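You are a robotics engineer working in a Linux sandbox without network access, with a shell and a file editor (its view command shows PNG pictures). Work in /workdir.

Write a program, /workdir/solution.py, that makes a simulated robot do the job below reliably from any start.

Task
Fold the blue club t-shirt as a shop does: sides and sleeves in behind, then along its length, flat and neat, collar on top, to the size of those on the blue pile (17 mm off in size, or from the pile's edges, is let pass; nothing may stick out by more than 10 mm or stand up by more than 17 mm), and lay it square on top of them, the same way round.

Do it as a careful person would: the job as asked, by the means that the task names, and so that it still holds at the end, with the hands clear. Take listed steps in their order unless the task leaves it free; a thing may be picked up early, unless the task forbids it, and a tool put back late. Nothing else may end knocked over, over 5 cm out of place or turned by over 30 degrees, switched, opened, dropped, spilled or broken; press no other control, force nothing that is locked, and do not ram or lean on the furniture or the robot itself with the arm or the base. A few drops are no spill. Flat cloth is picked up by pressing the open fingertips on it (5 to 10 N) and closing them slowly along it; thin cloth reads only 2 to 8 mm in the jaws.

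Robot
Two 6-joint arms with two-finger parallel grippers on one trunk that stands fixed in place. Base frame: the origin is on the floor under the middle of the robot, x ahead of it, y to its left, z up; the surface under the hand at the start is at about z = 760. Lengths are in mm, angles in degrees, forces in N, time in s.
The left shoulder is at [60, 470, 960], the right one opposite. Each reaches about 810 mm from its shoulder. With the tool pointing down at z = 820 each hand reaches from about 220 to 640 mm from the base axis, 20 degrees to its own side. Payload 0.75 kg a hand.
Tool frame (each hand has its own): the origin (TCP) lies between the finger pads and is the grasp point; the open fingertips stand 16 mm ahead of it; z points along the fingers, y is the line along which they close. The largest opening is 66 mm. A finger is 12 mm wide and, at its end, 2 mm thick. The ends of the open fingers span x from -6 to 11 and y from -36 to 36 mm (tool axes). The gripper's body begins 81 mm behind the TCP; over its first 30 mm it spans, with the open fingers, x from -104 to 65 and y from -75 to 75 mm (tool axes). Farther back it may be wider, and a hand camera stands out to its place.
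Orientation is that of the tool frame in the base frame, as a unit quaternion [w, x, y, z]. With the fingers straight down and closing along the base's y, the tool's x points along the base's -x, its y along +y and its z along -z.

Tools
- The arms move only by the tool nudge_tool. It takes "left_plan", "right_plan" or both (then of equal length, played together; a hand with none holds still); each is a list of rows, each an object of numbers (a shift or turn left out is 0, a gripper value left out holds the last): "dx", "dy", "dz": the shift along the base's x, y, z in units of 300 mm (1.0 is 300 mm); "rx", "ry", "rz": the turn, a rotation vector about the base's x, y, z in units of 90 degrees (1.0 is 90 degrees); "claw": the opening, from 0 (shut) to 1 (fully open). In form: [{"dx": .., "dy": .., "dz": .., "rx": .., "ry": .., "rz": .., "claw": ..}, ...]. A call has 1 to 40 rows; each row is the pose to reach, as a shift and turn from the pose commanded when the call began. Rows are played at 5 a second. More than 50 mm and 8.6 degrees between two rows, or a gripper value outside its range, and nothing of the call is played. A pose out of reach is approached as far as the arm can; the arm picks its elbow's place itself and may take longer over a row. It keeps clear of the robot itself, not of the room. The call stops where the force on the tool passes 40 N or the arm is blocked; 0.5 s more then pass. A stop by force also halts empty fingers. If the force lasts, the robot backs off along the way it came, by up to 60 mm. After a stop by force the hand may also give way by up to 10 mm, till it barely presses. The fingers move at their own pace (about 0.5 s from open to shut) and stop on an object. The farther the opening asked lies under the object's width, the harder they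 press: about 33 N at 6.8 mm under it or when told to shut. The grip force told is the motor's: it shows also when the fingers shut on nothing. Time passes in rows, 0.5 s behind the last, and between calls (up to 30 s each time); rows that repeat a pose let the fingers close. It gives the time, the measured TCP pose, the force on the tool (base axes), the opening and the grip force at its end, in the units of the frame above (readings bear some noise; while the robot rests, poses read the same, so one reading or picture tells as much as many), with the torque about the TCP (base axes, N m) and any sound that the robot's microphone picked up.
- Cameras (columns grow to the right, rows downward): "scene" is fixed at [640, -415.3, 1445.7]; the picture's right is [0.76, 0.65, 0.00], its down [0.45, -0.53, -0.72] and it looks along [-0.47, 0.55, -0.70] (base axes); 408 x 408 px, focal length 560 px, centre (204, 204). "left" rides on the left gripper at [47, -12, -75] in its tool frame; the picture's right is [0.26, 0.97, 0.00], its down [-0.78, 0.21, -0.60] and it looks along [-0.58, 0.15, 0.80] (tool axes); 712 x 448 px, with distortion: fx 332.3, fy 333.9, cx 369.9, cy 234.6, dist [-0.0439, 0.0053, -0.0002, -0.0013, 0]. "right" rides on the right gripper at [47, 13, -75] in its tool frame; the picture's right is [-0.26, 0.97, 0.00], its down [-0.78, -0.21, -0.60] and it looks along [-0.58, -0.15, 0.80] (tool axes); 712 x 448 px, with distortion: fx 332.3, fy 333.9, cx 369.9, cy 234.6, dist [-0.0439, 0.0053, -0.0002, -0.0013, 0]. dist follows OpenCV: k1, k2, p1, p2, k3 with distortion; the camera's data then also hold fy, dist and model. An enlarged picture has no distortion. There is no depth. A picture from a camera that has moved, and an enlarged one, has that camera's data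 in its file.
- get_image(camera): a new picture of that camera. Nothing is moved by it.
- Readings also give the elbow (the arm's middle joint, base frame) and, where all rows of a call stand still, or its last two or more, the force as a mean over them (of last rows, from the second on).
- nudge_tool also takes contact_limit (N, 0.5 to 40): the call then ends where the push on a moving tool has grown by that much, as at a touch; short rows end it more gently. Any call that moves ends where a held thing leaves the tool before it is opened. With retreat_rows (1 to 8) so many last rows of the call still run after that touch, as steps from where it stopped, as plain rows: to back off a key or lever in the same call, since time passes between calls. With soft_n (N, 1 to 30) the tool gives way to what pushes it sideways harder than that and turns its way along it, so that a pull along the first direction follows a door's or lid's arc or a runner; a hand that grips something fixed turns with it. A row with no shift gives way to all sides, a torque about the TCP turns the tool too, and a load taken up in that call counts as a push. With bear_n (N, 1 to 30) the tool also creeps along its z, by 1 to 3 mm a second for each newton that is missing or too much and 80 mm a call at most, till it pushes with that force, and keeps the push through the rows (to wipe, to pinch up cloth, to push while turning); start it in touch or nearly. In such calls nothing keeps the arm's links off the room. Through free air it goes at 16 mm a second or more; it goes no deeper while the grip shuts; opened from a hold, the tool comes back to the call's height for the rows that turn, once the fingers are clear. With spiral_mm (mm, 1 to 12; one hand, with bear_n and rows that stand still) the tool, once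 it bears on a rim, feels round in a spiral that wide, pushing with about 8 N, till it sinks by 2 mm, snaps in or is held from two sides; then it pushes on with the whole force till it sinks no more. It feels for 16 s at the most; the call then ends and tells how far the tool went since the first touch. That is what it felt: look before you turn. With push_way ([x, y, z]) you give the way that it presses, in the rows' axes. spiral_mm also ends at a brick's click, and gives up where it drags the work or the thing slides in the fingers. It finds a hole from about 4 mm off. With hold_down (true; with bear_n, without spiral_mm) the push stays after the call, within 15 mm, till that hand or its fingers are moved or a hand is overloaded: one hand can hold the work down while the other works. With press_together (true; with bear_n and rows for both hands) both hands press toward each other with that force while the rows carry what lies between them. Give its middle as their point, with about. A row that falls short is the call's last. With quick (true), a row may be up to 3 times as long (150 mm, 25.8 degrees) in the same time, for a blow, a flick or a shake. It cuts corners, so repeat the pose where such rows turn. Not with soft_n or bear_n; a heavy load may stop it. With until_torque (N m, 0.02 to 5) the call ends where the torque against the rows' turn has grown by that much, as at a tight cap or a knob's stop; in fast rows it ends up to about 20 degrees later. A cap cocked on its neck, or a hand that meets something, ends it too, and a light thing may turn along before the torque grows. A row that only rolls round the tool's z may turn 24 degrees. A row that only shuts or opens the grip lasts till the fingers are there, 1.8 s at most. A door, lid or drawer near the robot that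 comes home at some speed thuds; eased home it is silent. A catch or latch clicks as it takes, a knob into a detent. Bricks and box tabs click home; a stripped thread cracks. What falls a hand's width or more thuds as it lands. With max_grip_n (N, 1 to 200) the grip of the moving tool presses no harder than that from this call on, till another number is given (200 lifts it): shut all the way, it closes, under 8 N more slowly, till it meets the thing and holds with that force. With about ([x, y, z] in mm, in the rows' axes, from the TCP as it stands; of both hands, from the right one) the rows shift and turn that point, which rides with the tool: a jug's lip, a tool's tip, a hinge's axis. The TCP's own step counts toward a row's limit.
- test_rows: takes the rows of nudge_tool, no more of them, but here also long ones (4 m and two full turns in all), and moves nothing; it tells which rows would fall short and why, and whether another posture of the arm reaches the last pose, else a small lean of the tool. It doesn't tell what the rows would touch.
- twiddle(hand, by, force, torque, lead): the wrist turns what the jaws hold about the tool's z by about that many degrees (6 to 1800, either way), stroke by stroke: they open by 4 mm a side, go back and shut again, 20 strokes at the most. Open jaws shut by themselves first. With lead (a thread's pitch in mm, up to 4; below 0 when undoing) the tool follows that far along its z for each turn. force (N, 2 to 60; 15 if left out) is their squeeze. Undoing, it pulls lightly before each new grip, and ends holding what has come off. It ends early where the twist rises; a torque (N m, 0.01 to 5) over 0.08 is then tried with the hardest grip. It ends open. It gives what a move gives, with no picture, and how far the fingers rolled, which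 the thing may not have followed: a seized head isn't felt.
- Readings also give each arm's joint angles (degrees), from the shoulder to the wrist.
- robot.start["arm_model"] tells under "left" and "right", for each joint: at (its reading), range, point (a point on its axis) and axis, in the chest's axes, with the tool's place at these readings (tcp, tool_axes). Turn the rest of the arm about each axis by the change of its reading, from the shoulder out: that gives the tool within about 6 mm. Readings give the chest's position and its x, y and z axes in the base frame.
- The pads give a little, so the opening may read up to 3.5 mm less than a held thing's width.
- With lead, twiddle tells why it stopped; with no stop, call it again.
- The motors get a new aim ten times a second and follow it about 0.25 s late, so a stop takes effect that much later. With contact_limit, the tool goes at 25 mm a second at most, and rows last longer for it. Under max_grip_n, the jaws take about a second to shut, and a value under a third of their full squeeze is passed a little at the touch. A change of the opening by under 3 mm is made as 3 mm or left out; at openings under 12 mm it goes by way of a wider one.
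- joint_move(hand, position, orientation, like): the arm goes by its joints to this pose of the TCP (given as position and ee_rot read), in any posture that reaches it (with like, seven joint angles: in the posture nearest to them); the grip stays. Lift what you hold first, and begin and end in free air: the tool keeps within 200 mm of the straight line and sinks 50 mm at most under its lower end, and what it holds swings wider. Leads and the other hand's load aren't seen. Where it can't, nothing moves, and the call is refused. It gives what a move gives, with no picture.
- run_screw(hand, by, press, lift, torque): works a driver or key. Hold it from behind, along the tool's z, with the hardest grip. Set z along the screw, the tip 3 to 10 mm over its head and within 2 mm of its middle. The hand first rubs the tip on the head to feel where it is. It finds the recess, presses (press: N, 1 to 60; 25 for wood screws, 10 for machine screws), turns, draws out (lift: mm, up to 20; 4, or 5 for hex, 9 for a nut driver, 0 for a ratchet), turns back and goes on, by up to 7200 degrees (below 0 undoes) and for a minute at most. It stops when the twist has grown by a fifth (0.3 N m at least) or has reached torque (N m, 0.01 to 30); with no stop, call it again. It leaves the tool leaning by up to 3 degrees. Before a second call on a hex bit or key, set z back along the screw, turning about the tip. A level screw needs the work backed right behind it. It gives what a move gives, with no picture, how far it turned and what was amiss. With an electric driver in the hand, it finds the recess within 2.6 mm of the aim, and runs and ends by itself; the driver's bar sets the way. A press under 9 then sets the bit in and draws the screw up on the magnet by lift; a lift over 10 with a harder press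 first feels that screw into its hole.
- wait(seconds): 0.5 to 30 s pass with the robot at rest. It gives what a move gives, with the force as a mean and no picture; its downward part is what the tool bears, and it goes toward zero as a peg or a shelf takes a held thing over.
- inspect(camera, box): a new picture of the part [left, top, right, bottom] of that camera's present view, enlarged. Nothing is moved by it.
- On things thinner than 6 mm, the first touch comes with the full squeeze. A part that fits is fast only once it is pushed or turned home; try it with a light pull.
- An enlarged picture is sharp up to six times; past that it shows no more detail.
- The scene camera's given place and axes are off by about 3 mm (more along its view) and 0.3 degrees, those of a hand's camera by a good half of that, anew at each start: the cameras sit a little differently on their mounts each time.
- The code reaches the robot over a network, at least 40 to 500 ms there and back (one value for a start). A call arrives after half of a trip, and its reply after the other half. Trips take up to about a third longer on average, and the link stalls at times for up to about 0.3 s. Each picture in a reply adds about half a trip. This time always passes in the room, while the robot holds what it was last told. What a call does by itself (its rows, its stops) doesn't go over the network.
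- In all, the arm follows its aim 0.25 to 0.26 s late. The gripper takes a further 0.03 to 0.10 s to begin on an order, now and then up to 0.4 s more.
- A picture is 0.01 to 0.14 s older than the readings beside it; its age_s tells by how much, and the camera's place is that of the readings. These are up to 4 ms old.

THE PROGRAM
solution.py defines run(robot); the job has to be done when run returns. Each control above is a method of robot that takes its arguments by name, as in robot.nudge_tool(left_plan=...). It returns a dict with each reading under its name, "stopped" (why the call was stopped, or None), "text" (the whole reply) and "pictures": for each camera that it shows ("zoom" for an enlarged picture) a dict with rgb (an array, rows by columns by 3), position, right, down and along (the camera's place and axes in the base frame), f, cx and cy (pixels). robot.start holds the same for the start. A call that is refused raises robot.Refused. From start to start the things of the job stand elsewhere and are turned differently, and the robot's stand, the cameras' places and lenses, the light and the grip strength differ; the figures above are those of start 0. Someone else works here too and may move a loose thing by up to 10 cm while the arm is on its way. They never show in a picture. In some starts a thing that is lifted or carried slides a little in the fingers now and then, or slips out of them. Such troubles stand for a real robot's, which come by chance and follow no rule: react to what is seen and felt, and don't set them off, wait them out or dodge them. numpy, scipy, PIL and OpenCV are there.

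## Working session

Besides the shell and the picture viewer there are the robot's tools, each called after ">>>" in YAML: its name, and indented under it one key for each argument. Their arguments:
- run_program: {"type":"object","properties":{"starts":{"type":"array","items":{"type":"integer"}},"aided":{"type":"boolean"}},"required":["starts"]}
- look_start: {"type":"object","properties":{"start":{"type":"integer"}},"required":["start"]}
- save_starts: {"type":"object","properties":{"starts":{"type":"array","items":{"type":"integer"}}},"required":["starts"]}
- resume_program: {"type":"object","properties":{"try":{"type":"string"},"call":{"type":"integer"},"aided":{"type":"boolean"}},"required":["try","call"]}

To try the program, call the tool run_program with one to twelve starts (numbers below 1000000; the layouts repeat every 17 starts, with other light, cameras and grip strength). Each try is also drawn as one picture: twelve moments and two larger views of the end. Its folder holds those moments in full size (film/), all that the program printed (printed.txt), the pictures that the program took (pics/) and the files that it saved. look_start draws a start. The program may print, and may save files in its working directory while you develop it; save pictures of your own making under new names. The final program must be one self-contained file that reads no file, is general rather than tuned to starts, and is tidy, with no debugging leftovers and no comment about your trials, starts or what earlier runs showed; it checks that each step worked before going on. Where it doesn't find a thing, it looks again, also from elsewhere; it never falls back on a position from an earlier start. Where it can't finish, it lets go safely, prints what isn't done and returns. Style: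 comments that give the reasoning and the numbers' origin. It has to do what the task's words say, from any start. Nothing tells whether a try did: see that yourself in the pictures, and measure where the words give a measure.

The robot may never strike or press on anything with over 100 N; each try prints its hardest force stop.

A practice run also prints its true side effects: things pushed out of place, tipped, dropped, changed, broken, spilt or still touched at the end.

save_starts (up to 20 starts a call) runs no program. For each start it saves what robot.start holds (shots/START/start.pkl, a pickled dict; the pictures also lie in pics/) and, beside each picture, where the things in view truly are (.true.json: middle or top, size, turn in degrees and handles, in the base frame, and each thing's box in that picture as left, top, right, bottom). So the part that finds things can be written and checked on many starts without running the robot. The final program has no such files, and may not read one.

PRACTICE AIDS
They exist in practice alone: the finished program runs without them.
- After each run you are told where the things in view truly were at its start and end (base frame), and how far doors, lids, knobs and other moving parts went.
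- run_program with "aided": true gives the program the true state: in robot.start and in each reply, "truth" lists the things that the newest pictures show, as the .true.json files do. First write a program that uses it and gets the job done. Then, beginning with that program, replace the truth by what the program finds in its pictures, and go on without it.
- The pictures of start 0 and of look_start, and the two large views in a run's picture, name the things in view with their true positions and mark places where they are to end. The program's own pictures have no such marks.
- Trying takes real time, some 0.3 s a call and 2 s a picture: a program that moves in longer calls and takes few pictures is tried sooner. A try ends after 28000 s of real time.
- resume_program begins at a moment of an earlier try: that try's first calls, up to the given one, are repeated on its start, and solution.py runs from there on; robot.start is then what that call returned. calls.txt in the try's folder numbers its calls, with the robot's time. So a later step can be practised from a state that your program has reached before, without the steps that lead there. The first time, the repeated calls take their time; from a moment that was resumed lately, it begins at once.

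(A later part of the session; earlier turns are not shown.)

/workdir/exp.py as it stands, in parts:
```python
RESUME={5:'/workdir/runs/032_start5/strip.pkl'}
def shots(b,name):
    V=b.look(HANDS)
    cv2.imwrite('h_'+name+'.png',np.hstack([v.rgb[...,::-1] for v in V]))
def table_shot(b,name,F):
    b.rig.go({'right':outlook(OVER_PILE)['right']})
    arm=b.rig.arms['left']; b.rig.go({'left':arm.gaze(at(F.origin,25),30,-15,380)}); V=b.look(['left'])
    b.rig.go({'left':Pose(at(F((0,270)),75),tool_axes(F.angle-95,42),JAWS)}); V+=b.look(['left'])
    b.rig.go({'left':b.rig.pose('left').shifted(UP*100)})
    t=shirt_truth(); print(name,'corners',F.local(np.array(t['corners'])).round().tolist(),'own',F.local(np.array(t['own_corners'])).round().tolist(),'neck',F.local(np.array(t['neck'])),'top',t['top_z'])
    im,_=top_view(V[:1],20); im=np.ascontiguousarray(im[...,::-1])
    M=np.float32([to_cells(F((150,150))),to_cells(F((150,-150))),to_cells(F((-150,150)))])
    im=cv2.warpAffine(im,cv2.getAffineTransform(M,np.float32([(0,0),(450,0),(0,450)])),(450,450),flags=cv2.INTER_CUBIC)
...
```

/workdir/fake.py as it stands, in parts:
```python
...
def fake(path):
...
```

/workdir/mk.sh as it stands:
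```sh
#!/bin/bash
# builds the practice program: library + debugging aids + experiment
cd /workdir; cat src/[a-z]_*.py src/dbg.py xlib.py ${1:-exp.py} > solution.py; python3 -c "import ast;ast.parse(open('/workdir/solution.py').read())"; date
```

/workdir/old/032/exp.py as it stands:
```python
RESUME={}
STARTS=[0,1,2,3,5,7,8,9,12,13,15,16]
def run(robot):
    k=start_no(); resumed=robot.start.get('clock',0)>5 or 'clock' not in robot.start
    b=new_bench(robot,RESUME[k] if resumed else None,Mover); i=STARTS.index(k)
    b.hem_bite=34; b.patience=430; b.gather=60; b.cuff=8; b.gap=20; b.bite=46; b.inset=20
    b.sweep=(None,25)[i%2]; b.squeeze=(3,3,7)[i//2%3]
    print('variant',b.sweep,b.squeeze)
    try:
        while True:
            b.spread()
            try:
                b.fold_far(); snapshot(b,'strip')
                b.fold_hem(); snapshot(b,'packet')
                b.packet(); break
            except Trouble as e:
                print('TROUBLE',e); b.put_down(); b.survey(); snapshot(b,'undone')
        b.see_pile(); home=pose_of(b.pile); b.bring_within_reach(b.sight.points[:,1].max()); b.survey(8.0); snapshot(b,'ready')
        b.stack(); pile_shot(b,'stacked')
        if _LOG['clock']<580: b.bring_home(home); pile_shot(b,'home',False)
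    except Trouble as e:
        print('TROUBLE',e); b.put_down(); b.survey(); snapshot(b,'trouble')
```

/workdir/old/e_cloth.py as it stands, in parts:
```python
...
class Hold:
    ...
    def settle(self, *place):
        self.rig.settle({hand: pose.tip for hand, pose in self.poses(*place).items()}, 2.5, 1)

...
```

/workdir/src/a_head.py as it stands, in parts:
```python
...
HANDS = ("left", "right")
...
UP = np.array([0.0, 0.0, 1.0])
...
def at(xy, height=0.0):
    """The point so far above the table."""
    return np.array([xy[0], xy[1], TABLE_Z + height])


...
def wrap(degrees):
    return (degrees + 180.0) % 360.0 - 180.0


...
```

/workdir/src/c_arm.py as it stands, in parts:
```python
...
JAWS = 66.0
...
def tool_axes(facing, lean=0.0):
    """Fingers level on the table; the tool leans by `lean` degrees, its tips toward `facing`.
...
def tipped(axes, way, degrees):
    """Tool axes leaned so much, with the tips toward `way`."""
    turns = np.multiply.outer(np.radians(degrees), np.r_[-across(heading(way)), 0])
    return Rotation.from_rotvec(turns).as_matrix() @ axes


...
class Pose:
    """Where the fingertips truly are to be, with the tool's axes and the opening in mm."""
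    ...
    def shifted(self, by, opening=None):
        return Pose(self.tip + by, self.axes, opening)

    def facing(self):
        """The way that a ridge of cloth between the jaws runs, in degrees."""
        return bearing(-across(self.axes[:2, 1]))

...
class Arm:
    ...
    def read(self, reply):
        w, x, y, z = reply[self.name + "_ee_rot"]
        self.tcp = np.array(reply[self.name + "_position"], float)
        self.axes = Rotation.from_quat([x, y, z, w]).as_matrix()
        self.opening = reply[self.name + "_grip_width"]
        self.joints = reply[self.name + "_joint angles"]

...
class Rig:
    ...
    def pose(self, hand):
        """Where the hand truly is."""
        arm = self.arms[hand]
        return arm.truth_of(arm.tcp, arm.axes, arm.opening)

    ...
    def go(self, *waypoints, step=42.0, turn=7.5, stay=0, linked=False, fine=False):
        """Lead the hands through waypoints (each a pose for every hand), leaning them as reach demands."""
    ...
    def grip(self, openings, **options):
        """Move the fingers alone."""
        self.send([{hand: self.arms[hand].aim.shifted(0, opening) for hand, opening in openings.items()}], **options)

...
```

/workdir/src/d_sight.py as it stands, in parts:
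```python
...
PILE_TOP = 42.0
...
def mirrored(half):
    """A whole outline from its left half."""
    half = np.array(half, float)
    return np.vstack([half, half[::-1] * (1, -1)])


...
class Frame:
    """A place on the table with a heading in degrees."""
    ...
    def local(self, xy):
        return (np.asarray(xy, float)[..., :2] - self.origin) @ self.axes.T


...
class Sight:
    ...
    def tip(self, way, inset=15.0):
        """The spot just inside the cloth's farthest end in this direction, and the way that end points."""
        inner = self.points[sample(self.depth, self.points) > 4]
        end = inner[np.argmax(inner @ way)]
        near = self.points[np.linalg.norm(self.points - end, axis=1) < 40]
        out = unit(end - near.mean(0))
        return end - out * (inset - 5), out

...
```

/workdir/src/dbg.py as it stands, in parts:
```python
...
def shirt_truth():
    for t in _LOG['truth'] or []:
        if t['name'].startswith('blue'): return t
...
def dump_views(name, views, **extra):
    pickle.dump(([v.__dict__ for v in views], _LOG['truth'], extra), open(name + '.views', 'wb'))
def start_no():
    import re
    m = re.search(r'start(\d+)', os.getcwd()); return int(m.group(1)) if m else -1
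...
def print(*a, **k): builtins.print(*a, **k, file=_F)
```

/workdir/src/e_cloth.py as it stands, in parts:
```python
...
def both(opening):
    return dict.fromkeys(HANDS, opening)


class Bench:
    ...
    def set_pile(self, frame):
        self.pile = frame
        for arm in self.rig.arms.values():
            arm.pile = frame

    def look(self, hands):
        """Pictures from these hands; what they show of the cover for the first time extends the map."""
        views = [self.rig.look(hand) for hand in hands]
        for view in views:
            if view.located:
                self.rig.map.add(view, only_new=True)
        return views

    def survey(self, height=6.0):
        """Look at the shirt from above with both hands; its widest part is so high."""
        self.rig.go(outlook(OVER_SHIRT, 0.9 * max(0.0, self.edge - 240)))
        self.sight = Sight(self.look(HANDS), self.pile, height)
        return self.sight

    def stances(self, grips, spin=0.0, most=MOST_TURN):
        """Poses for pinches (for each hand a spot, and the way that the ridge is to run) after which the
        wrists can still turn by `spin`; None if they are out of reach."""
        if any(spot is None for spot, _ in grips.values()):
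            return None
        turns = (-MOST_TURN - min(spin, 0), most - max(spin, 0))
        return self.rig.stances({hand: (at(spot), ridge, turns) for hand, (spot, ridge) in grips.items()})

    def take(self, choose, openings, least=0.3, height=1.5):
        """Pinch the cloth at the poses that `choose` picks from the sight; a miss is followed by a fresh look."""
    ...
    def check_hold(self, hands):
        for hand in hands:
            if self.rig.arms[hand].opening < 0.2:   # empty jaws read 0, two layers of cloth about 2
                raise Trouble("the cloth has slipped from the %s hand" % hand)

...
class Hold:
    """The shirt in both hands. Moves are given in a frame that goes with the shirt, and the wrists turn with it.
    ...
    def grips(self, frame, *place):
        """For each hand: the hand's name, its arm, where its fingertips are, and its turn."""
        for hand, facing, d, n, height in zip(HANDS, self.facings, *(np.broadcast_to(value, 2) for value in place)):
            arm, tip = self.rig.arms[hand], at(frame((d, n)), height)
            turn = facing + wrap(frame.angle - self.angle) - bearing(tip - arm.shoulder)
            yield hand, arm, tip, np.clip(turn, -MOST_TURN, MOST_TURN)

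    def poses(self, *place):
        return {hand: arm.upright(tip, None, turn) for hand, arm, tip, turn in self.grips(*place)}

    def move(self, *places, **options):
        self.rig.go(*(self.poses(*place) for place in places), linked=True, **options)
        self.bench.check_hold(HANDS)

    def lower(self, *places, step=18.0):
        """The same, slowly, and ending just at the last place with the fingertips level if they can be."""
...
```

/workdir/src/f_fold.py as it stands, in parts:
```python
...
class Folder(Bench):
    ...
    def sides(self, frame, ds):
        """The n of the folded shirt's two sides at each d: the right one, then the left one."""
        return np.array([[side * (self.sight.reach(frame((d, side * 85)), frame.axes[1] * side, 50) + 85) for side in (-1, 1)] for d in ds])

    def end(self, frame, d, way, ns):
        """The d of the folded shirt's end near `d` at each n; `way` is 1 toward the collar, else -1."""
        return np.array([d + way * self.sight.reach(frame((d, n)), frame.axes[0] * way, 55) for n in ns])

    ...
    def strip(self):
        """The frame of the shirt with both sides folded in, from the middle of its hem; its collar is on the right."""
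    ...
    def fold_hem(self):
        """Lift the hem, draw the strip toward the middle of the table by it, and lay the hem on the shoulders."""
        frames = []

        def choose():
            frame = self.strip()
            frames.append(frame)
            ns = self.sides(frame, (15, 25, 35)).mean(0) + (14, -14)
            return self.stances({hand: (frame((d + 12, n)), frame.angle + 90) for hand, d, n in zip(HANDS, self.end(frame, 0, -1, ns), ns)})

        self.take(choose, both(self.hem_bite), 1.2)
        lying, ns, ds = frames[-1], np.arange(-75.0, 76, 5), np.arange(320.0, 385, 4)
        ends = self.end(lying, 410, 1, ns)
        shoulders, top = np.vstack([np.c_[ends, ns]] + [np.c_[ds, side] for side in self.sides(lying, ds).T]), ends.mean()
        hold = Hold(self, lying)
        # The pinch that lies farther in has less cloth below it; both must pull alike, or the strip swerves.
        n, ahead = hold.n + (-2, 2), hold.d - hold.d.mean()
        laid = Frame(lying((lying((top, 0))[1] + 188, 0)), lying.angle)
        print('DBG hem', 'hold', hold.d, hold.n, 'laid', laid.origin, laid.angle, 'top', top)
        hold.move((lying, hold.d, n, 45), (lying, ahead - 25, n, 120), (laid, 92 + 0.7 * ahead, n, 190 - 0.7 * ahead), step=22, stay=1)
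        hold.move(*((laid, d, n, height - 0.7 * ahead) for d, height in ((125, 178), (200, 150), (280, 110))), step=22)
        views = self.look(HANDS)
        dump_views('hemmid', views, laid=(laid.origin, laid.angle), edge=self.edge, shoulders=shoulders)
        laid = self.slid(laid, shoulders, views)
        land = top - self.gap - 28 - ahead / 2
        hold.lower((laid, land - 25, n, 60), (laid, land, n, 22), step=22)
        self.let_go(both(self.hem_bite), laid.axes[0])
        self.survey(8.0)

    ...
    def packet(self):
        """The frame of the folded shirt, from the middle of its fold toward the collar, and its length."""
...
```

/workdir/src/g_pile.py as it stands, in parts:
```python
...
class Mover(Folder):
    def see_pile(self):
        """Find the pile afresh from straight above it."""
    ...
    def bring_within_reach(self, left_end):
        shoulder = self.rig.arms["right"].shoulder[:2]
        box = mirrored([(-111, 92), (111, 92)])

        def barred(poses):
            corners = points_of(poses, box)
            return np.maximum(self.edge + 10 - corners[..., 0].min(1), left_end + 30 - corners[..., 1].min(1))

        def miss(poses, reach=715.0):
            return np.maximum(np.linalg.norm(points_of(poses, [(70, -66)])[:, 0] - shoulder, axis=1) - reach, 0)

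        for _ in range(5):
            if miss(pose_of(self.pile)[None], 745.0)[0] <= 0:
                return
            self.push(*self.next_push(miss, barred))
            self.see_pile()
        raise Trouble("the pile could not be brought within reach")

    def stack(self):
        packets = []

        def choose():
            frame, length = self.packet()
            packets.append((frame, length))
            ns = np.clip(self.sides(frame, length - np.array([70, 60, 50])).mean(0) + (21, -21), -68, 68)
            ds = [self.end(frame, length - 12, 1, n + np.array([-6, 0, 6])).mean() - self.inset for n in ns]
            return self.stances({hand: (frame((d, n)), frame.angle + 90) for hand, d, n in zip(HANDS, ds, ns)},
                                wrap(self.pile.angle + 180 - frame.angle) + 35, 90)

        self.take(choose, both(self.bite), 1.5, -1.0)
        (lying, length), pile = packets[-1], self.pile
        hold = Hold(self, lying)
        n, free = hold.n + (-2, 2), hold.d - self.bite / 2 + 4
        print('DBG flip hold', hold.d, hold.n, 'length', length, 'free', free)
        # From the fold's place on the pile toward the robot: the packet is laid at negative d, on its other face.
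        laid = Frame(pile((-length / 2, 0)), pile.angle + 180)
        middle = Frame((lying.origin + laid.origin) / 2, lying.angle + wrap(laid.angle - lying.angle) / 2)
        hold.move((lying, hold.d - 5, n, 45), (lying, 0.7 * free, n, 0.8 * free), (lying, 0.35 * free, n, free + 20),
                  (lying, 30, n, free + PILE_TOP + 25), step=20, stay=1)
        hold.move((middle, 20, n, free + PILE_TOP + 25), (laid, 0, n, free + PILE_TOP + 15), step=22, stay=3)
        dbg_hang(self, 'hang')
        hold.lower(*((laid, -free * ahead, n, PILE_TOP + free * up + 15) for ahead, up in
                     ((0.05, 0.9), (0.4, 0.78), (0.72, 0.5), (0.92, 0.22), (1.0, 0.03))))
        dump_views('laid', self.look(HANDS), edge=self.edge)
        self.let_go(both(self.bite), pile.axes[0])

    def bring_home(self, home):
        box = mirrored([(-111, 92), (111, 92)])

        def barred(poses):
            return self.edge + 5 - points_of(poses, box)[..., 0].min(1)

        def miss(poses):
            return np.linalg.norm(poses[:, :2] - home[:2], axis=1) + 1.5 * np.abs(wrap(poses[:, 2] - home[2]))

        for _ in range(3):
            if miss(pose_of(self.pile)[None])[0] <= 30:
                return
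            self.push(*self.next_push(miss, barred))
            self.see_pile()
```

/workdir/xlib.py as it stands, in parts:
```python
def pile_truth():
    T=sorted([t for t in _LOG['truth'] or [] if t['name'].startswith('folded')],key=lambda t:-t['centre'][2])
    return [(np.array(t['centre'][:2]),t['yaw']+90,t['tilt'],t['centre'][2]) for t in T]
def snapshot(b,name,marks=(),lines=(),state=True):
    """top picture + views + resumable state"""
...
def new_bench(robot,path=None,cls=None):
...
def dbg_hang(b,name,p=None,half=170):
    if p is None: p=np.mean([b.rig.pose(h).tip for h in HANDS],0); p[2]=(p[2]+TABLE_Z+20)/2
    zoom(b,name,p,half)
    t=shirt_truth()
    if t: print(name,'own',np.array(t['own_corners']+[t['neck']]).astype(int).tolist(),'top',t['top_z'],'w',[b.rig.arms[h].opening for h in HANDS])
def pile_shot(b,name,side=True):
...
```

View /workdir/v/a.png

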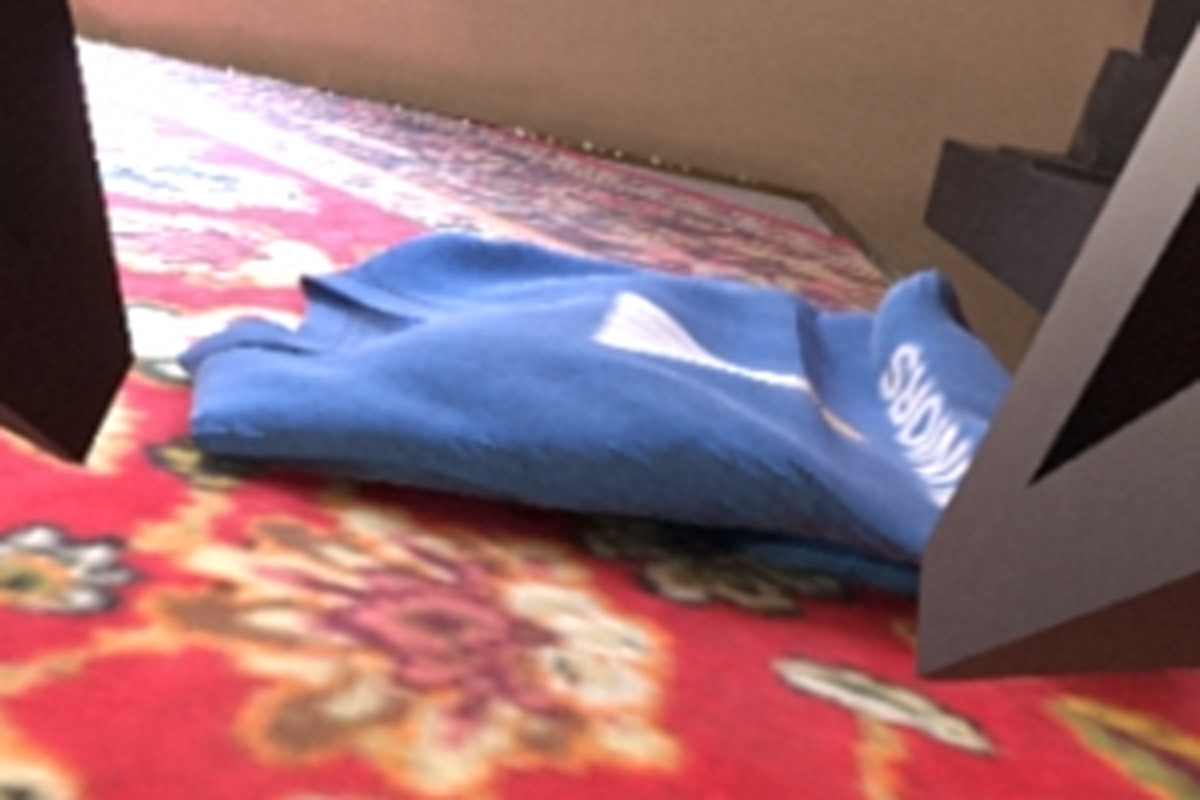

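View /workdir/runs/038_start5/film.png

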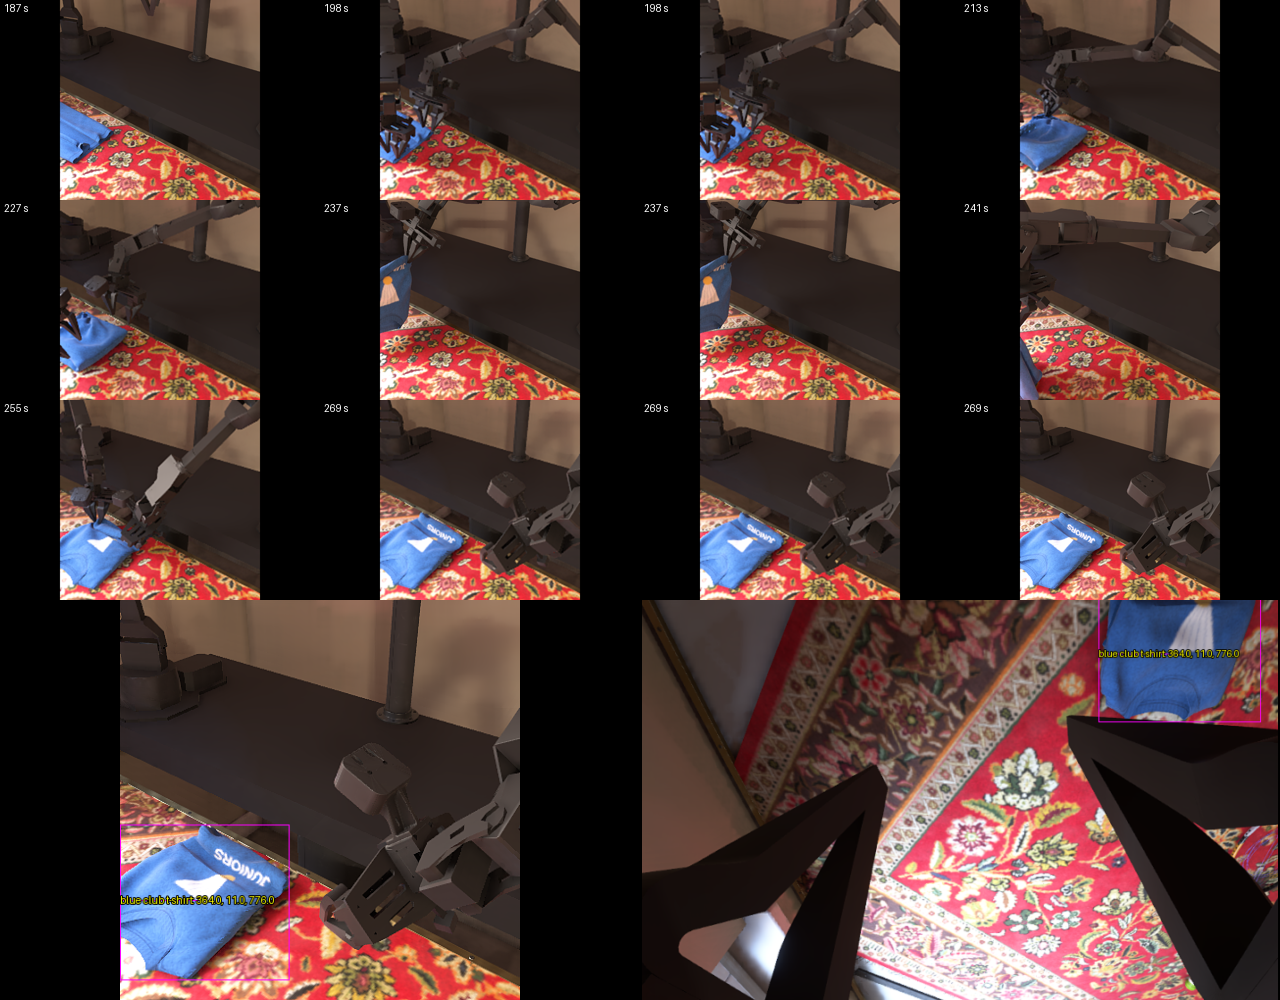

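```bash
cd /workdir && mkdir -p old/038 && cp src/*.py exp.py xlib.py old/038/ && python3 - <<'E'
s=open('src/e_cloth.py').read()
s=s.replace('''    def poses(self, *place):
        return {hand: arm.upright(tip, None, turn) for hand, arm, tip, turn in self.grips(*place)}
''','''    def poses(self, frame, d, n, height, tilt=0.0):
        """The hands at a place, with their tips trailing by `tilt` degrees."""
        upright = {hand: arm.upright(tip, None, turn) for hand, arm, tip, turn in self.grips(frame, d, n, height)}
        return {hand: Pose(pose.tip, tipped(pose.axes, frame.angle + 180, tilt)) for hand, pose in upright.items()}
''')
open('src/e_cloth.py','w').write(s)
s=open('src/g_pile.py').read()
i,j=s.index('    def stack(self):'),s.index('    def bring_home')
s=s[:i]+'''    def stack(self):
        """Hang the packet by the corners of its fold and lay it on the pile, toward the robot, with the collar trailing."""
        packets = []

        def choose():
            frame, length = self.packet()
            packets.append((frame, length))
            ns = self.sides(frame, (20, 30, 40)).mean(0) + (18, -18)
            ds = [self.end(frame, 0, -1, n + np.array([-4, 0, 4])).mean() + self.inset for n in ns]
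            return self.stances({hand: (frame((d, n)), frame.angle + 90) for hand, d, n in zip(HANDS, ds, ns)},
                                wrap(self.pile.angle + 180 - frame.angle) + 35, 90)

        self.take(choose, both(self.bite), 1.0, 1.0)
        lying, length = packets[-1]
        hold = Hold(self, lying)
        n, free = hold.n + (-2, 2), length - 8
        print('DBG flip hold', hold.d, hold.n, 'length', length)
        # The frame of the landing: from the fingertips' last place, away from the collar.
        laid = Frame(self.pile((self.land, 0)), self.pile.angle + 180)
        middle = Frame((lying((0.6 * free, 0)) + laid((-free, 0))) / 2, lying.angle + wrap(laid.angle - lying.angle) / 2)
        high = PILE_TOP + free + 20
        hold.move((lying, hold.d, n, 45), (lying, 0.2 * free, n, 0.6 * free), (lying, 0.45 * free, n, 0.9 * free), (lying, 0.6 * free, n, high),
                  (middle, 0, n, high), (laid, -free - 10, n, high - 6), step=22, stay=2)
        dbg_hang(self, 'hang')
        hold.move(*((laid, (free + 10) * (ahead - 1), n, PILE_TOP + free * up + 14, self.tilt * ahead)
                    for ahead, up in ((0.15, 0.89), (0.38, 0.72), (0.62, 0.48), (0.85, 0.2), (1.0, 0.0))), step=18)
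        last = hold.poses(laid, 0, n, PILE_TOP + 14, self.tilt)
        self.rig.settle({hand: pose.tip for hand, pose in last.items()}, 2.5, 1)
        self.check_hold(HANDS)
        dump_views('laid', self.look(HANDS), edge=self.edge, pile=(self.pile.origin, self.pile.angle))
        print('DBG landed', {h: (self.pile.local(self.rig.pose(h).tip), self.rig.pose(h).tip[2] - 802, self.rig.pose(h).axes[:, 2], round(self.rig.pose(h).facing())) for h in HANDS})
        shirt_report(self, 'landed'); dbg_hang(self, 'landed', at(self.pile((-60, 0)), 60), 150)
        self.rig.grip(both(24.0))
        dbg_hang(self, 'opened', at(self.pile((-60, 0)), 60), 150)
        self.rig.go({hand: self.rig.pose(hand).shifted(np.r_[laid.axes[0] * 50, 6]) for hand in HANDS}, step=10, fine=True)
        dbg_hang(self, 'stroked', at(self.pile((-60, 0)), 60), 150)
        self.rig.go({hand: self.rig.pose(hand).shifted(UP * 90) for hand in HANDS})

'''+s[j:]
s=s.replace("def miss(poses, reach=715.0):","def miss(poses, reach=745.0):").replace("[(70, -66)]","[(130, -78)]").replace("[None], 745.0)","[None], 772.0)")
open('src/g_pile.py','w').write(s)
s=open('src/f_fold.py').read()
s=s.replace("lying((top, 0))[1] + 188","lying((top, 0))[1] + 198").replace("land = top - self.gap - 28 - ahead / 2","land = top - self.gap - ahead / 2")
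open('src/f_fold.py','w').write(s)
s=open('xlib.py').read()
s+='''def shirt_report(b,name):
    t=shirt_truth(); p,a,_,_=pile_truth()[0]; F=Frame(p,a)
    print(name,'corners',F.local(np.array(t['corners'])).round().tolist(),'own',F.local(np.array(t['own_corners'])).round().tolist(),'neck',F.local(np.array(t['neck'])),'top',t['top_z']-802)
'''
open('xlib.py','w').write(s)
open('exp.py','w').write('''RESUME={5:'/workdir/runs/032_start5/strip.pkl'}
def run(robot):
    k=start_no()
    b=new_bench(robot,RESUME[k],Mover)
    b.hem_bite=34; b.bite=40; b.inset=12; b.sweep=None; b.squeeze=None; b.gap=22; b.tilt=38; b.land=-88
    try:
        b.fold_hem(); snapshot(b,'packet')
        frame,length=b.packet(); b.see_pile(); b.bring_within_reach(frame(mirrored([(0,95),(length,95)]))[:,1].max()+25)
        b.survey(8.0); snapshot(b,'ready'); b.stack(); pile_shot(b,'stacked')
    except Trouble as e:
        print('TROUBLE',e)
''')
E
sed -n '/^def run/,$p' old/032/exp.py; cat > t21.py <<'E'
exec(open('fake.py').read())
for path,pile in (('runs/036_start5/packet.pkl',((380,190),0)),('runs/038_start5/packet.pkl',((400,190),-20)),('runs/032_start15/packet.pkl',((470,170),-15))):
    b=fake(path); shirt_report=lambda *a:None
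    b.bite=40; b.inset=12; b.tilt=38; b.land=-88; b.set_pile(Frame(*pile))
    try: b.stack()
    except Trouble as e: print(e)
E
python3 t21.py 2>&1 | cut -c1-250; ./mk.sh
```

```text
def run(robot):
    k=start_no(); resumed=robot.start.get('clock',0)>5 or 'clock' not in robot.start
    b=new_bench(robot,RESUME[k] if resumed else None,Mover); i=STARTS.index(k)
    b.hem_bite=34; b.patience=430; b.gather=60; b.cuff=8; b.gap=20; b.bite=46; b.inset=20
    b.sweep=(None,25)[i%2]; b.squeeze=(3,3,7)[i//2%3]
    print('variant',b.sweep,b.squeeze)
    try:
        while True:
            b.spread()
            try:
                b.fold_far(); snapshot(b,'strip')
                b.fold_hem(); snapshot(b,'packet')
                b.packet(); break
            except Trouble as e:
                print('TROUBLE',e); b.put_down(); b.survey(); snapshot(b,'undone')
        b.see_pile(); home=pose_of(b.pile); b.bring_within_reach(b.sight.points[:,1].max()); b.survey(8.0); snapshot(b,'ready')
        b.stack(); pile_shot(b,'stacked')
        if _LOG['clock']<580: b.bring_home(home); pile_shot(b,'home',False)
    except Trouble as e:
        print('TROUBLE',e); b.put_down(); b.survey(); snapshot(b,'trouble')
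DBG packet [398.1 -60.5] -100 width [199.  191.5 195.  193.  191.5 184. ] fold [ -98.5 -102.5 -104.5 -105.5 -113. ] collar [ 99.5 108.  105.  102.5  99.5  98.   97.5  97.5  98.5 101.  104.  109.5  97.5]
   #98 t=3.7 real=0 n=15  l:[327.3, 41.5, 849.1] w=66.0 F=0 r:[492.3, 16.7, 850.8] w=66.0 F=0 spare {'left': 3.2, 'right': 0.2} gap 18 l f-15 l37 r f24 l20
   #99 t=4.800000000000001 real=0 n=2  l:[327.7, 41.5, 801.4] w=40.0 F=0 r:[492.5, 16.9, 802.9] w=40.0 F=0 spare {'left': 2.8, 'right': 0.4} gap 14 l f-15 l36 r f24 l19
   #100 t=5.9 real=0 n=2  l:[327.8, 41.3, 795.5] w=40.0 F=0 r:[492.5, 16.9, 796.9] w=40.0 F=0 spare {'left': 4.0, 'right': 0.2} gap 14 l f-15 l35 r f24 l19
   #101 t=7.0 real=0 n=2  l:[327.9, 41.1, 775.7] w=40.0 F=0 r:[492.4, 16.9, 777.1] w=40.0 F=0 spare {'left': 4.4, 'right': -0.3} gap 12 l f-15 l34 r f24 l18
   #102 t=7.9 real=0 n=1 {'max_grip_n': 3} l:[327.9, 41.1, 775.7] w=3 F=0 r:[492.4, 16.9, 777.1] w=3 F=0 spare {'left': 4.6, 'right': -0.3} gap 12 l f-15 l34 r f24 l18
DBG pinch {'left': (array([-0.1,  0.2,  1.1]), 3, -15, 36), 'right': (array([-0.3, -0.3,  1.2]), 3, 25, 20)}
DBG flip hold [17.2  9.8] [-80.3  81.3] length 213.8846153846154
   #103 t=15.8 real=0 n=36  l:[507.7, 269.8, 1037.9] w=3 F=0 r:[501.7, 94.8, 1030.9] w=3 F=0 spare {'left': 4.8, 'right': 0.3} gap 14 l f-95 l0 r f-64 l52
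DBG close 3.966536351451623 [324.4 272.3 857.2] [324.4 106.7 857.2]
DBG close 3.966536351451623 [324.4 272.3 857.2] [324.4 106.7 857.2]
DBG close -3.814942274239286 [292.  272.3 816. ] [292.  106.7 816. ]
DBG close 3.771682621482171 [313.6 272.3 843.5] [313.6 106.7 843.5]
DBG close 1.064411878611054 [302.8 272.3 829.7] [302.8 106.7 829.7]
DBG close -3.814942274239286 [292.  272.3 816. ] [292.  106.7 816. ]
   #104 t=20.3 real=0 n=19  l:[282.0, 271.5, 828.7] w=3 F=0 r:[283.3, 104.7, 829.5] w=3 F=0 spare {'left': -0.1, 'right': 0.3} gap -3 l f-90 l38 r f-48 l38
DBG landed {'left': (array([-88. ,  82.2]), np.float64(14.001276683376545), array([ 0.6, -0.1, -0.8]), -90), 'right': (array([-88. , -83.3]), np.float64(14.008814068907668), array([ 0.6, -0. , -0.8]), -48)}
   #105 t=21.2 real=0 n=1  l:[282.0, 271.5, 828.7] w=24.0 F=0 r:[283.3, 104.7, 829.5] w=24.0 F=0 spare {'left': 1.5, 'right': 1.6} gap -3 l f-90 l38 r f-48 l38
DBG close 3.0477009017110106 [242.  272.2 822. ] [242.  106.7 822. ]
DBG close -2.6771329297537534 [283.7 272.2 817. ] [283.7 106.7 817. ]
DBG close -1.5878435871323688 [275.4 272.2 818. ] [275.4 106.7 818. ]
DBG close -0.47037090968458983 [267.  272.2 819. ] [267.  106.7 819. ]
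DBG close 0.6749447095868106 [258.7 272.2 820. ] [258.7 106.7 820. ]
DBG close 1.8477543964492895 [250.4 272.2 821. ] [250.4 106.7 821. ]
DBG close 3.0477009017110106 [242.  272.2 822. ] [242.  106.7 822. ]
   #106 t=23.099999999999998 real=0 n=6  l:[232.0, 272.8, 834.7] w=24.0 F=0 r:[233.3, 104.7, 835.5] w=24.0 F=0 spare {'left': 1.1, 'right': 1.8} gap -2 l f-85 l40 r f-48 l38
   #107 t=24.4 real=0 n=3  l:[232.0, 274.6, 924.5] w=24.0 F=0 r:[233.3, 104.7, 925.5] w=24.0 F=0 spare {'left': 4.9, 'right': 0.4} gap 13 l f-79 l43 r f-48 l37
DBG packet [378.5 -58.9] -92 width [193.5 192.  193.5 197.5 194.5 189. ] fold [-102.  -107.5 -106.  -105.5 -111.5] collar [108.  116.  110.  107.  106.  104.  103.5 105.  107.  109.  112.5 116.5 105. ]
   #96 t=3.7 real=0 n=15  l:[298.3, 36.2, 850.3] w=66.0 F=0 r:[458.5, 25.2, 851.1] w=66.0 F=0 spare {'left': 5.2, 'right': 0.9} gap 15 l f-7 l27 r f62 l15
   #97 t=4.800000000000001 real=0 n=2  l:[298.3, 36.2, 802.3] w=40.0 F=0 r:[458.4, 25.2, 803.1] w=40.0 F=0 spare {'left': 0.8, 'right': 1.4} gap 15 l f-7 l27 r f62 l15
   #98 t=5.9 real=0 n=2  l:[298.4, 36.2, 796.4] w=40.0 F=0 r:[458.5, 25.2, 797.1] w=40.0 F=0 spare {'left': 0.9, 'right': 1.7} gap 14 l f-7 l27 r f62 l15
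   #99 t=7.0 real=0 n=2  l:[298.4, 35.8, 776.5] w=40.0 F=0 r:[458.5, 25.2, 777.2] w=40.0 F=0 spare {'left': 1.3, 'right': 1.1} gap 14 l f-7 l27 r f62 l14
   #100 t=7.9 real=0 n=1 {'max_grip_n': 3} l:[298.4, 35.8, 776.5] w=3 F=0 r:[458.5, 25.2, 777.2] w=3 F=0 spare {'left': 1.5, 'right': 1.1} gap 14 l f-7 l27 r f62 l14
DBG pinch {'left': (array([-0.1,  0.1,  1.1]), 3, -7, 28), 'right': (array([-0.2, -0.3,  1.1]), 3, 63, 16)}
DBG flip hold [14.5 17.3] [-78.8  77.2] length 222.5
   #101 t=16.0 real=0 n=37  l:[552.4, 218.2, 1046.3] w=3 F=0 r:[496.0, 58.6, 1041.8] w=3 F=0 spare {'left': 0.3, 'right': 0.0} gap 14 l f-114 l9 r f-47 l44
   #102 t=20.9 real=0 n=21  l:[328.4, 271.4, 830.1] w=3 F=0 r:[269.4, 113.0, 829.1] w=3 F=0 spare {'left': 0.8, 'right': 0.1} gap 17 l f-103 l35 r f-42 l40
   #103 t=22.0 real=0 n=2  l:[339.3, 301.4, 830.0] w=3 F=0 r:[280.2, 141.1, 829.3] w=3 F=0 spare {'left': 2.1, 'right': -5.4} gap 48 l f-98 l34 r f-45 l41
DBG landed {'left': (array([-88. ,  80.5]), np.float64(13.882317370555143), array([ 0.3, -0.5, -0.8]), -98), 'right': (array([-88. , -80.8]), np.float64(14.535626749448056), array([ 0.7,  0.1, -0.7]), -46)}
   #104 t=22.9 real=0 n=1  l:[339.3, 301.4, 830.0] w=24.0 F=0 r:[280.2, 141.1, 829.3] w=24.0 F=0 spare {'left': 2.1, 'right': -5.4} gap 48 l f-98 l34 r f-45 l41
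   #105 t=24.799999999999997 real=0 n=6  l:[292.4, 318.5, 836.0] w=24.0 F=0 r:[228.0, 140.3, 835.0] w=24.0 F=0 spare {'left': 2.1, 'right': 0.0} gap 66 l f-98 l34 r f-46 l43
   #106 t=26.099999999999998 real=0 n=3  l:[292.4, 318.5, 926.0] w=24.0 F=0 r:[227.8, 139.5, 924.5] w=24.0 F=0 spare {'left': 4.5, 'right': 0.4} gap 74 l f-98 l34 r f-48 l44
DBG packet [427.4 -84.6] -92 width [192.  189.  191.5 184.  190.  172. ] fold [-104.  -106.5 -110.5 -111.5 -108.5] collar [113.5 120.5 125.  130.  120.5 118.  115.5 113.5 112.  111.5 111.  113.  115. ]
   #145 t=3.5 real=0 n=14  l:[343.6, 10.3, 848.9] w=66.0 F=0 r:[505.6, 4.8, 850.8] w=66.0 F=0 spare {'left': 3.0, 'right': 0.6} gap 14 l f-7 l40 r f27 l20
   #146 t=4.6 real=0 n=2  l:[343.6, 10.3, 800.9] w=40.0 F=0 r:[505.8, 5.0, 802.9] w=40.0 F=0 spare {'left': 4.4, 'right': 0.8} gap 15 l f-7 l40 r f27 l19
   #147 t=5.699999999999999 real=0 n=2  l:[343.6, 10.2, 794.9] w=40.0 F=0 r:[505.8, 5.1, 796.9] w=40.0 F=0 spare {'left': 4.5, 'right': 0.6} gap 16 l f-7 l39 r f27 l19
   #148 t=6.799999999999999 real=0 n=2  l:[343.7, 10.0, 775.1] w=40.0 F=0 r:[505.8, 5.0, 777.1] w=40.0 F=0 spare {'left': 4.8, 'right': 0.1} gap 16 l f-7 l39 r f27 l18
   #149 t=7.699999999999999 real=0 n=1 {'max_grip_n': 3} l:[343.7, 10.0, 775.1] w=3 F=0 r:[505.8, 5.0, 777.1] w=3 F=0 spare {'left': 5.0, 'right': 0.1} gap 16 l f-7 l39 r f27 l18
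DBG pinch {'left': (array([-0.1,  0.1,  1.1]), 3, -7, 40), 'right': (array([-0.2, -0.3,  1.2]), 3, 28, 20)}
DBG flip hold [18.5 16.1] [-78.9  77.6] length 239.76923076923077
   #150 t=16.4 real=0 n=40  l:[631.1, 209.4, 1061.6] w=3 F=0 r:[588.9, 41.5, 1054.2] w=3 F=0 spare {'left': 0.1, 'right': 0.2} gap 14 l f-109 l30 r f-95 l61
   #151 t=21.299999999999997 real=0 n=21  l:[400.1, 276.4, 830.0] w=3 F=0 r:[353.4, 112.4, 827.3] w=3 F=0 spare {'left': 0.1, 'right': 0.0} gap 21 l f-99 l34 r f-80 l45
DBG landed {'left': (array([-88. ,  80.9]), np.float64(13.936058368576369), array([ 0.3, -0.5, -0.8]), -99), 'right': (array([-88. , -79.6]), np.float64(13.961416817620147), array([ 0.7,  0.1, -0.7]), -80)}
   #152 t=22.199999999999996 real=0 n=1  l:[400.1, 276.4, 830.0] w=24.0 F=0 r:[353.4, 112.4, 827.3] w=24.0 F=0 spare {'left': 0.9, 'right': 0.4} gap 51 l f-99 l34 r f-80 l45
   #153 t=24.099999999999994 real=0 n=6  l:[352.2, 289.1, 836.3] w=24.0 F=0 r:[298.5, 109.9, 834.1] w=24.0 F=0 spare {'left': 0.0, 'right': 0.1} gap 52 l f-99 l33 r f-75 l42
   #154 t=25.399999999999995 real=0 n=3  l:[352.2, 289.1, 926.3] w=24.0 F=0 r:[298.2, 109.2, 923.6] w=24.0 F=0 spare {'left': 3.1, 'right': 0.5} gap 60 l f-99 l33 r f-78 l44
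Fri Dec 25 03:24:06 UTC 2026
```

```bash
cd /workdir && cp old/038/e_cloth.py src/e_cloth.py && python3 - <<'E'
s=open('src/g_pile.py').read()
i,j=s.index("        hold.move(*((laid, (free + 10) * (ahead - 1)"),s.index('    def bring_home')
s=s[:i]+'''        hold.lower(*((laid, (free + 10) * (ahead - 1), n, PILE_TOP + free * up + 14)
                     for ahead, up in ((0.15, 0.89), (0.38, 0.72), (0.62, 0.48), (0.85, 0.2), (1.0, 0.0))))
        dump_views('laid', self.look(HANDS), edge=self.edge, pile=(self.pile.origin, self.pile.angle))
        print('DBG landed', {h: (self.pile.local(self.rig.pose(h).tip), self.rig.pose(h).tip[2] - 802, self.rig.pose(h).axes[:, 2], round(self.rig.pose(h).facing())) for h in HANDS})
        shirt_report(self, 'landed'); dbg_hang(self, 'landed', at(self.pile((-60, 0)), 60), 150)
        self.rig.grip(both(16.0))
        self.rig.go(*({hand: self.rig.pose(hand).shifted(np.r_[laid.axes[0] * out, up], 30.0) for hand in HANDS}
                      for out, up in ((8, 16), (28, 15), (44, 8), (52, 25), (52, 90))), step=14, fine=True)
        dbg_hang(self, 'stroked', at(self.pile((-60, 0)), 60), 150)

    def pat(self, spots):
        """Press the shirt down on the pile with the left hand's open fingertips."""
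        def over(d, n, height):
            return {"left": Pose(at(self.pile((d, n)), PILE_TOP + height), tool_axes(self.pile.angle), JAWS)}

        for d, n in spots:
            self.rig.go(over(d + 20, n, 75), over(d + 10, n, 40), over(d, n, 10), step=20, stay=1)
            print('DBG pat', self.pile.local(self.rig.pose("left").tip), self.rig.pose("left").tip[2] - 802)
            self.rig.go(over(d, n, 75))

'''+s[j:]
open('src/g_pile.py','w').write(s)
s=open('exp.py').read()
s=s.replace("b.bite=40; b.inset=12","b.bite=34; b.inset=9").replace("pile_shot(b,'stacked')","pile_shot(b,'stacked'); b.pat([(-100,45),(-100,-45)]); pile_shot(b,'patted')")
open('exp.py','w').write(s)
E
sed -i 's/b.stack()$/b.stack(); b.pat([(-100,45),(-100,-45)])/' t21.py; python3 t21.py 2>&1 | cut -c1-250 | grep -v 'n=[12] '; ./mk.sh
```

```text
DBG packet [398.1 -60.5] -100 width [199.  191.5 195.  193.  191.5 184. ] fold [ -98.5 -102.5 -104.5 -105.5 -113. ] collar [ 99.5 108.  105.  102.5  99.5  98.   97.5  97.5  98.5 101.  104.  109.5  97.5]
   #98 t=3.7 real=0 n=15  l:[327.3, 41.5, 849.1] w=66.0 F=0 r:[492.3, 16.7, 850.8] w=66.0 F=0 spare {'left': 3.2, 'right': 0.2} gap 18 l f-15 l37 r f24 l20
DBG pinch {'left': (array([-0.1,  0.2,  1.1]), 3, -15, 36), 'right': (array([-0.3, -0.3,  1.2]), 3, 25, 20)}
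DBG flip hold [17.2  9.8] [-80.3  81.3] length 213.8846153846154
   #103 t=15.8 real=0 n=36  l:[507.7, 269.8, 1037.9] w=3 F=0 r:[501.7, 94.8, 1030.9] w=3 F=0 spare {'left': 4.8, 'right': 0.3} gap 14 l f-95 l0 r f-64 l52
   #104 t=20.3 real=0 n=19  l:[291.9, 270.9, 832.2] w=3 F=0 r:[296.5, 100.3, 830.2] w=3 F=0 spare {'left': 8.1, 'right': 0.1} gap 16 l f-95 l4 r f-54 l20
DBG lowered {'left': (array([0. , 0. , 0.1]), 3, -95, 4), 'right': (array([ 0., -0.,  0.]), 3, -55, 20)}
DBG landed {'left': (array([-88. ,  82.3]), np.float64(14.064584011482566), array([-0. , -0.1, -1. ]), -95), 'right': (array([-88. , -83.3]), np.float64(14.019968425739648), array([-0.2,  0.3, -0.9]), -55)}
   #106 t=24.5 real=0 n=13  l:[239.9, 270.9, 922.2] w=30.0 F=0 r:[244.5, 100.3, 920.2] w=30.0 F=0 spare {'left': 19.8, 'right': 1.3} gap 19 l f-95 l4 r f-54 l20
   #107 t=28.8 real=0 n=18  l:[282.5, 235.0, 828.0] w=66.0 F=0 spare {'left': 24.0} gap 999 l f0 l0
DBG pat [-100.   45.] 10.0
   #109 t=32.6 real=0 n=10  l:[282.5, 145.0, 828.0] w=66.0 F=0 spare {'left': 26.5} gap 999 l f0 l0
DBG pat [-100.  -45.] 10.0
DBG packet [378.5 -58.9] -92 width [193.5 192.  193.5 197.5 194.5 189. ] fold [-102.  -107.5 -106.  -105.5 -111.5] collar [108.  116.  110.  107.  106.  104.  103.5 105.  107.  109.  112.5 116.5 105. ]
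   #96 t=3.7 real=0 n=15  l:[298.3, 36.2, 850.3] w=66.0 F=0 r:[458.5, 25.2, 851.1] w=66.0 F=0 spare {'left': 5.2, 'right': 0.9} gap 15 l f-7 l27 r f62 l15
DBG pinch {'left': (array([-0.1,  0.1,  1.1]), 3, -7, 28), 'right': (array([-0.2, -0.3,  1.1]), 3, 63, 16)}
DBG flip hold [14.5 17.3] [-78.8  77.2] length 222.5
   #101 t=16.0 real=0 n=37  l:[552.4, 218.2, 1046.3] w=3 F=0 r:[496.0, 58.6, 1041.8] w=3 F=0 spare {'left': 0.3, 'right': 0.0} gap 14 l f-114 l9 r f-47 l44
   #102 t=21.3 real=0 n=23  l:[343.9, 293.8, 832.0] w=3 F=0 r:[297.6, 135.1, 825.8] w=3 F=0 spare {'left': 0.6, 'right': 0.2} gap 15 l f-115 l0 r f-55 l44
DBG lowered {'left': (array([0., 0., 0.]), 3, -115, 0), 'right': (array([-0., -0.,  0.]), 3, -55, 44)}
DBG landed {'left': (array([-88. ,  80.8]), np.float64(14.0), array([-0., -0., -1.]), -115), 'right': (array([-88. , -79.2]), np.float64(14.027209120729026), array([-0.4,  0.6, -0.7]), -55)}
   #104 t=25.5 real=0 n=13  l:[295.0, 311.6, 922.0] w=30.0 F=0 r:[248.8, 152.9, 915.8] w=30.0 F=0 spare {'left': 24.2, 'right': 1.5} gap 24 l f-115 l0 r f-55 l44
   #105 t=29.8 real=0 n=18  l:[323.8, 265.6, 828.0] w=66.0 F=0 spare {'left': 24.8} gap 999 l f-19 l0
DBG pat [-100.   45.] 10.0
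   #107 t=33.6 real=0 n=10  l:[293.0, 181.1, 828.0] w=66.0 F=0 spare {'left': 28.2} gap 999 l f-20 l0
DBG pat [-100.  -45.] 10.0
DBG packet [427.4 -84.6] -92 width [192.  189.  191.5 184.  190.  172. ] fold [-104.  -106.5 -110.5 -111.5 -108.5] collar [113.5 120.5 125.  130.  120.5 118.  115.5 113.5 112.  111.5 111.  113.  115. ]
   #145 t=3.5 real=0 n=14  l:[343.6, 10.3, 848.9] w=66.0 F=0 r:[505.6, 4.8, 850.8] w=66.0 F=0 spare {'left': 3.0, 'right': 0.6} gap 14 l f-7 l40 r f27 l20
DBG pinch {'left': (array([-0.1,  0.1,  1.1]), 3, -7, 40), 'right': (array([-0.2, -0.3,  1.2]), 3, 28, 20)}
DBG flip hold [18.5 16.1] [-78.9  77.6] length 239.76923076923077
   #150 t=16.4 real=0 n=40  l:[631.1, 209.4, 1061.6] w=3 F=0 r:[588.9, 41.5, 1054.2] w=3 F=0 spare {'left': 0.1, 'right': 0.2} gap 14 l f-109 l30 r f-95 l61
   #151 t=21.299999999999997 real=0 n=21  l:[405.1, 268.6, 832.0] w=3 F=0 r:[367.1, 105.7, 828.3] w=3 F=0 spare {'left': 0.2, 'right': 0.0} gap 22 l f-110 l0 r f-74 l32
DBG lowered {'left': (array([0., 0., 0.]), 3, -110, 0), 'right': (array([-0. ,  0.1,  0.1]), 3, -75, 32)}
DBG landed {'left': (array([-88. ,  80.9]), np.float64(14.0), array([-0.,  0., -1.]), -110), 'right': (array([-88.1, -79.6]), np.float64(14.056028622080134), array([-0.1,  0.5, -0.8]), -75)}
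   #153 t=25.499999999999996 real=0 n=13  l:[354.8, 282.0, 922.0] w=30.0 F=0 r:[316.9, 119.1, 918.3] w=30.0 F=0 spare {'left': 29.0, 'right': 2.3} gap 26 l f-110 l0 r f-74 l31
   #154 t=29.799999999999997 real=0 n=18  l:[387.5, 238.7, 828.0] w=66.0 F=0 spare {'left': 30.4} gap 999 l f-15 l0
DBG pat [-100.   45.] 10.0
   #156 t=33.6 real=0 n=10  l:[364.2, 151.8, 828.0] w=66.0 F=0 spare {'left': 23.1} gap 999 l f-15 l0
DBG pat [-100.  -45.] 10.0
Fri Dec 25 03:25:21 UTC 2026
```

>>> resume_program:
  try: "032_start5"
  call: 77
  aided: true

```text
start 5: the program ran to its end; ended at 346 s after 83 calls; force stops 0; side effects: club pile was pushed out of place; picture: runs/039_start5/film.png
truly, at the start (base frame, mm): blue club t-shirt middle [409.0, 146.0, 782.0], its own corners (two of the hem, then the upper outer ends) [[457.0, 174.0, 763.0], [406.0, 140.0, 762.0], [371.0, 204.0, 761.0], [464.0, 36.0, 762.0]], the middle of its top edge [367.0, 107.0, 762.0], 22% lying open; folded club t-shirt middle [492.0, 453.0, 791.0], turned -86.0 degrees; folded club t-shirt middle [504.0, 459.0, 770.0], turned -89.0 degrees
truly, at the end (base frame, mm): blue club t-shirt middle [447.0, 272.0, 808.0], its own corners (two of the hem, then the upper outer ends) [[553.0, 310.0, 780.0], [405.0, 193.0, 767.0], [462.0, 192.0, 813.0], [559.0, 270.0, 805.0]], the middle of its top edge [549.0, 207.0, 786.0], 39% lying open; folded club t-shirt middle [443.0, 280.0, 791.0], turned -130.0 degrees; folded club t-shirt middle [451.0, 282.0, 770.0], turned -131.0 degrees; purple racket string middle [990.0, 457.0, 761.0]
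truly, parts that move: pliers handle turns from 0 (shut) to 32 (open) degrees: -0 at the start, -0 to -0 on the way, -0 at the end; clipper lever turns from 0 (shut) to 16 (open) degrees: -0 at the start, -0 to -0 on the way, -0 at the end
```

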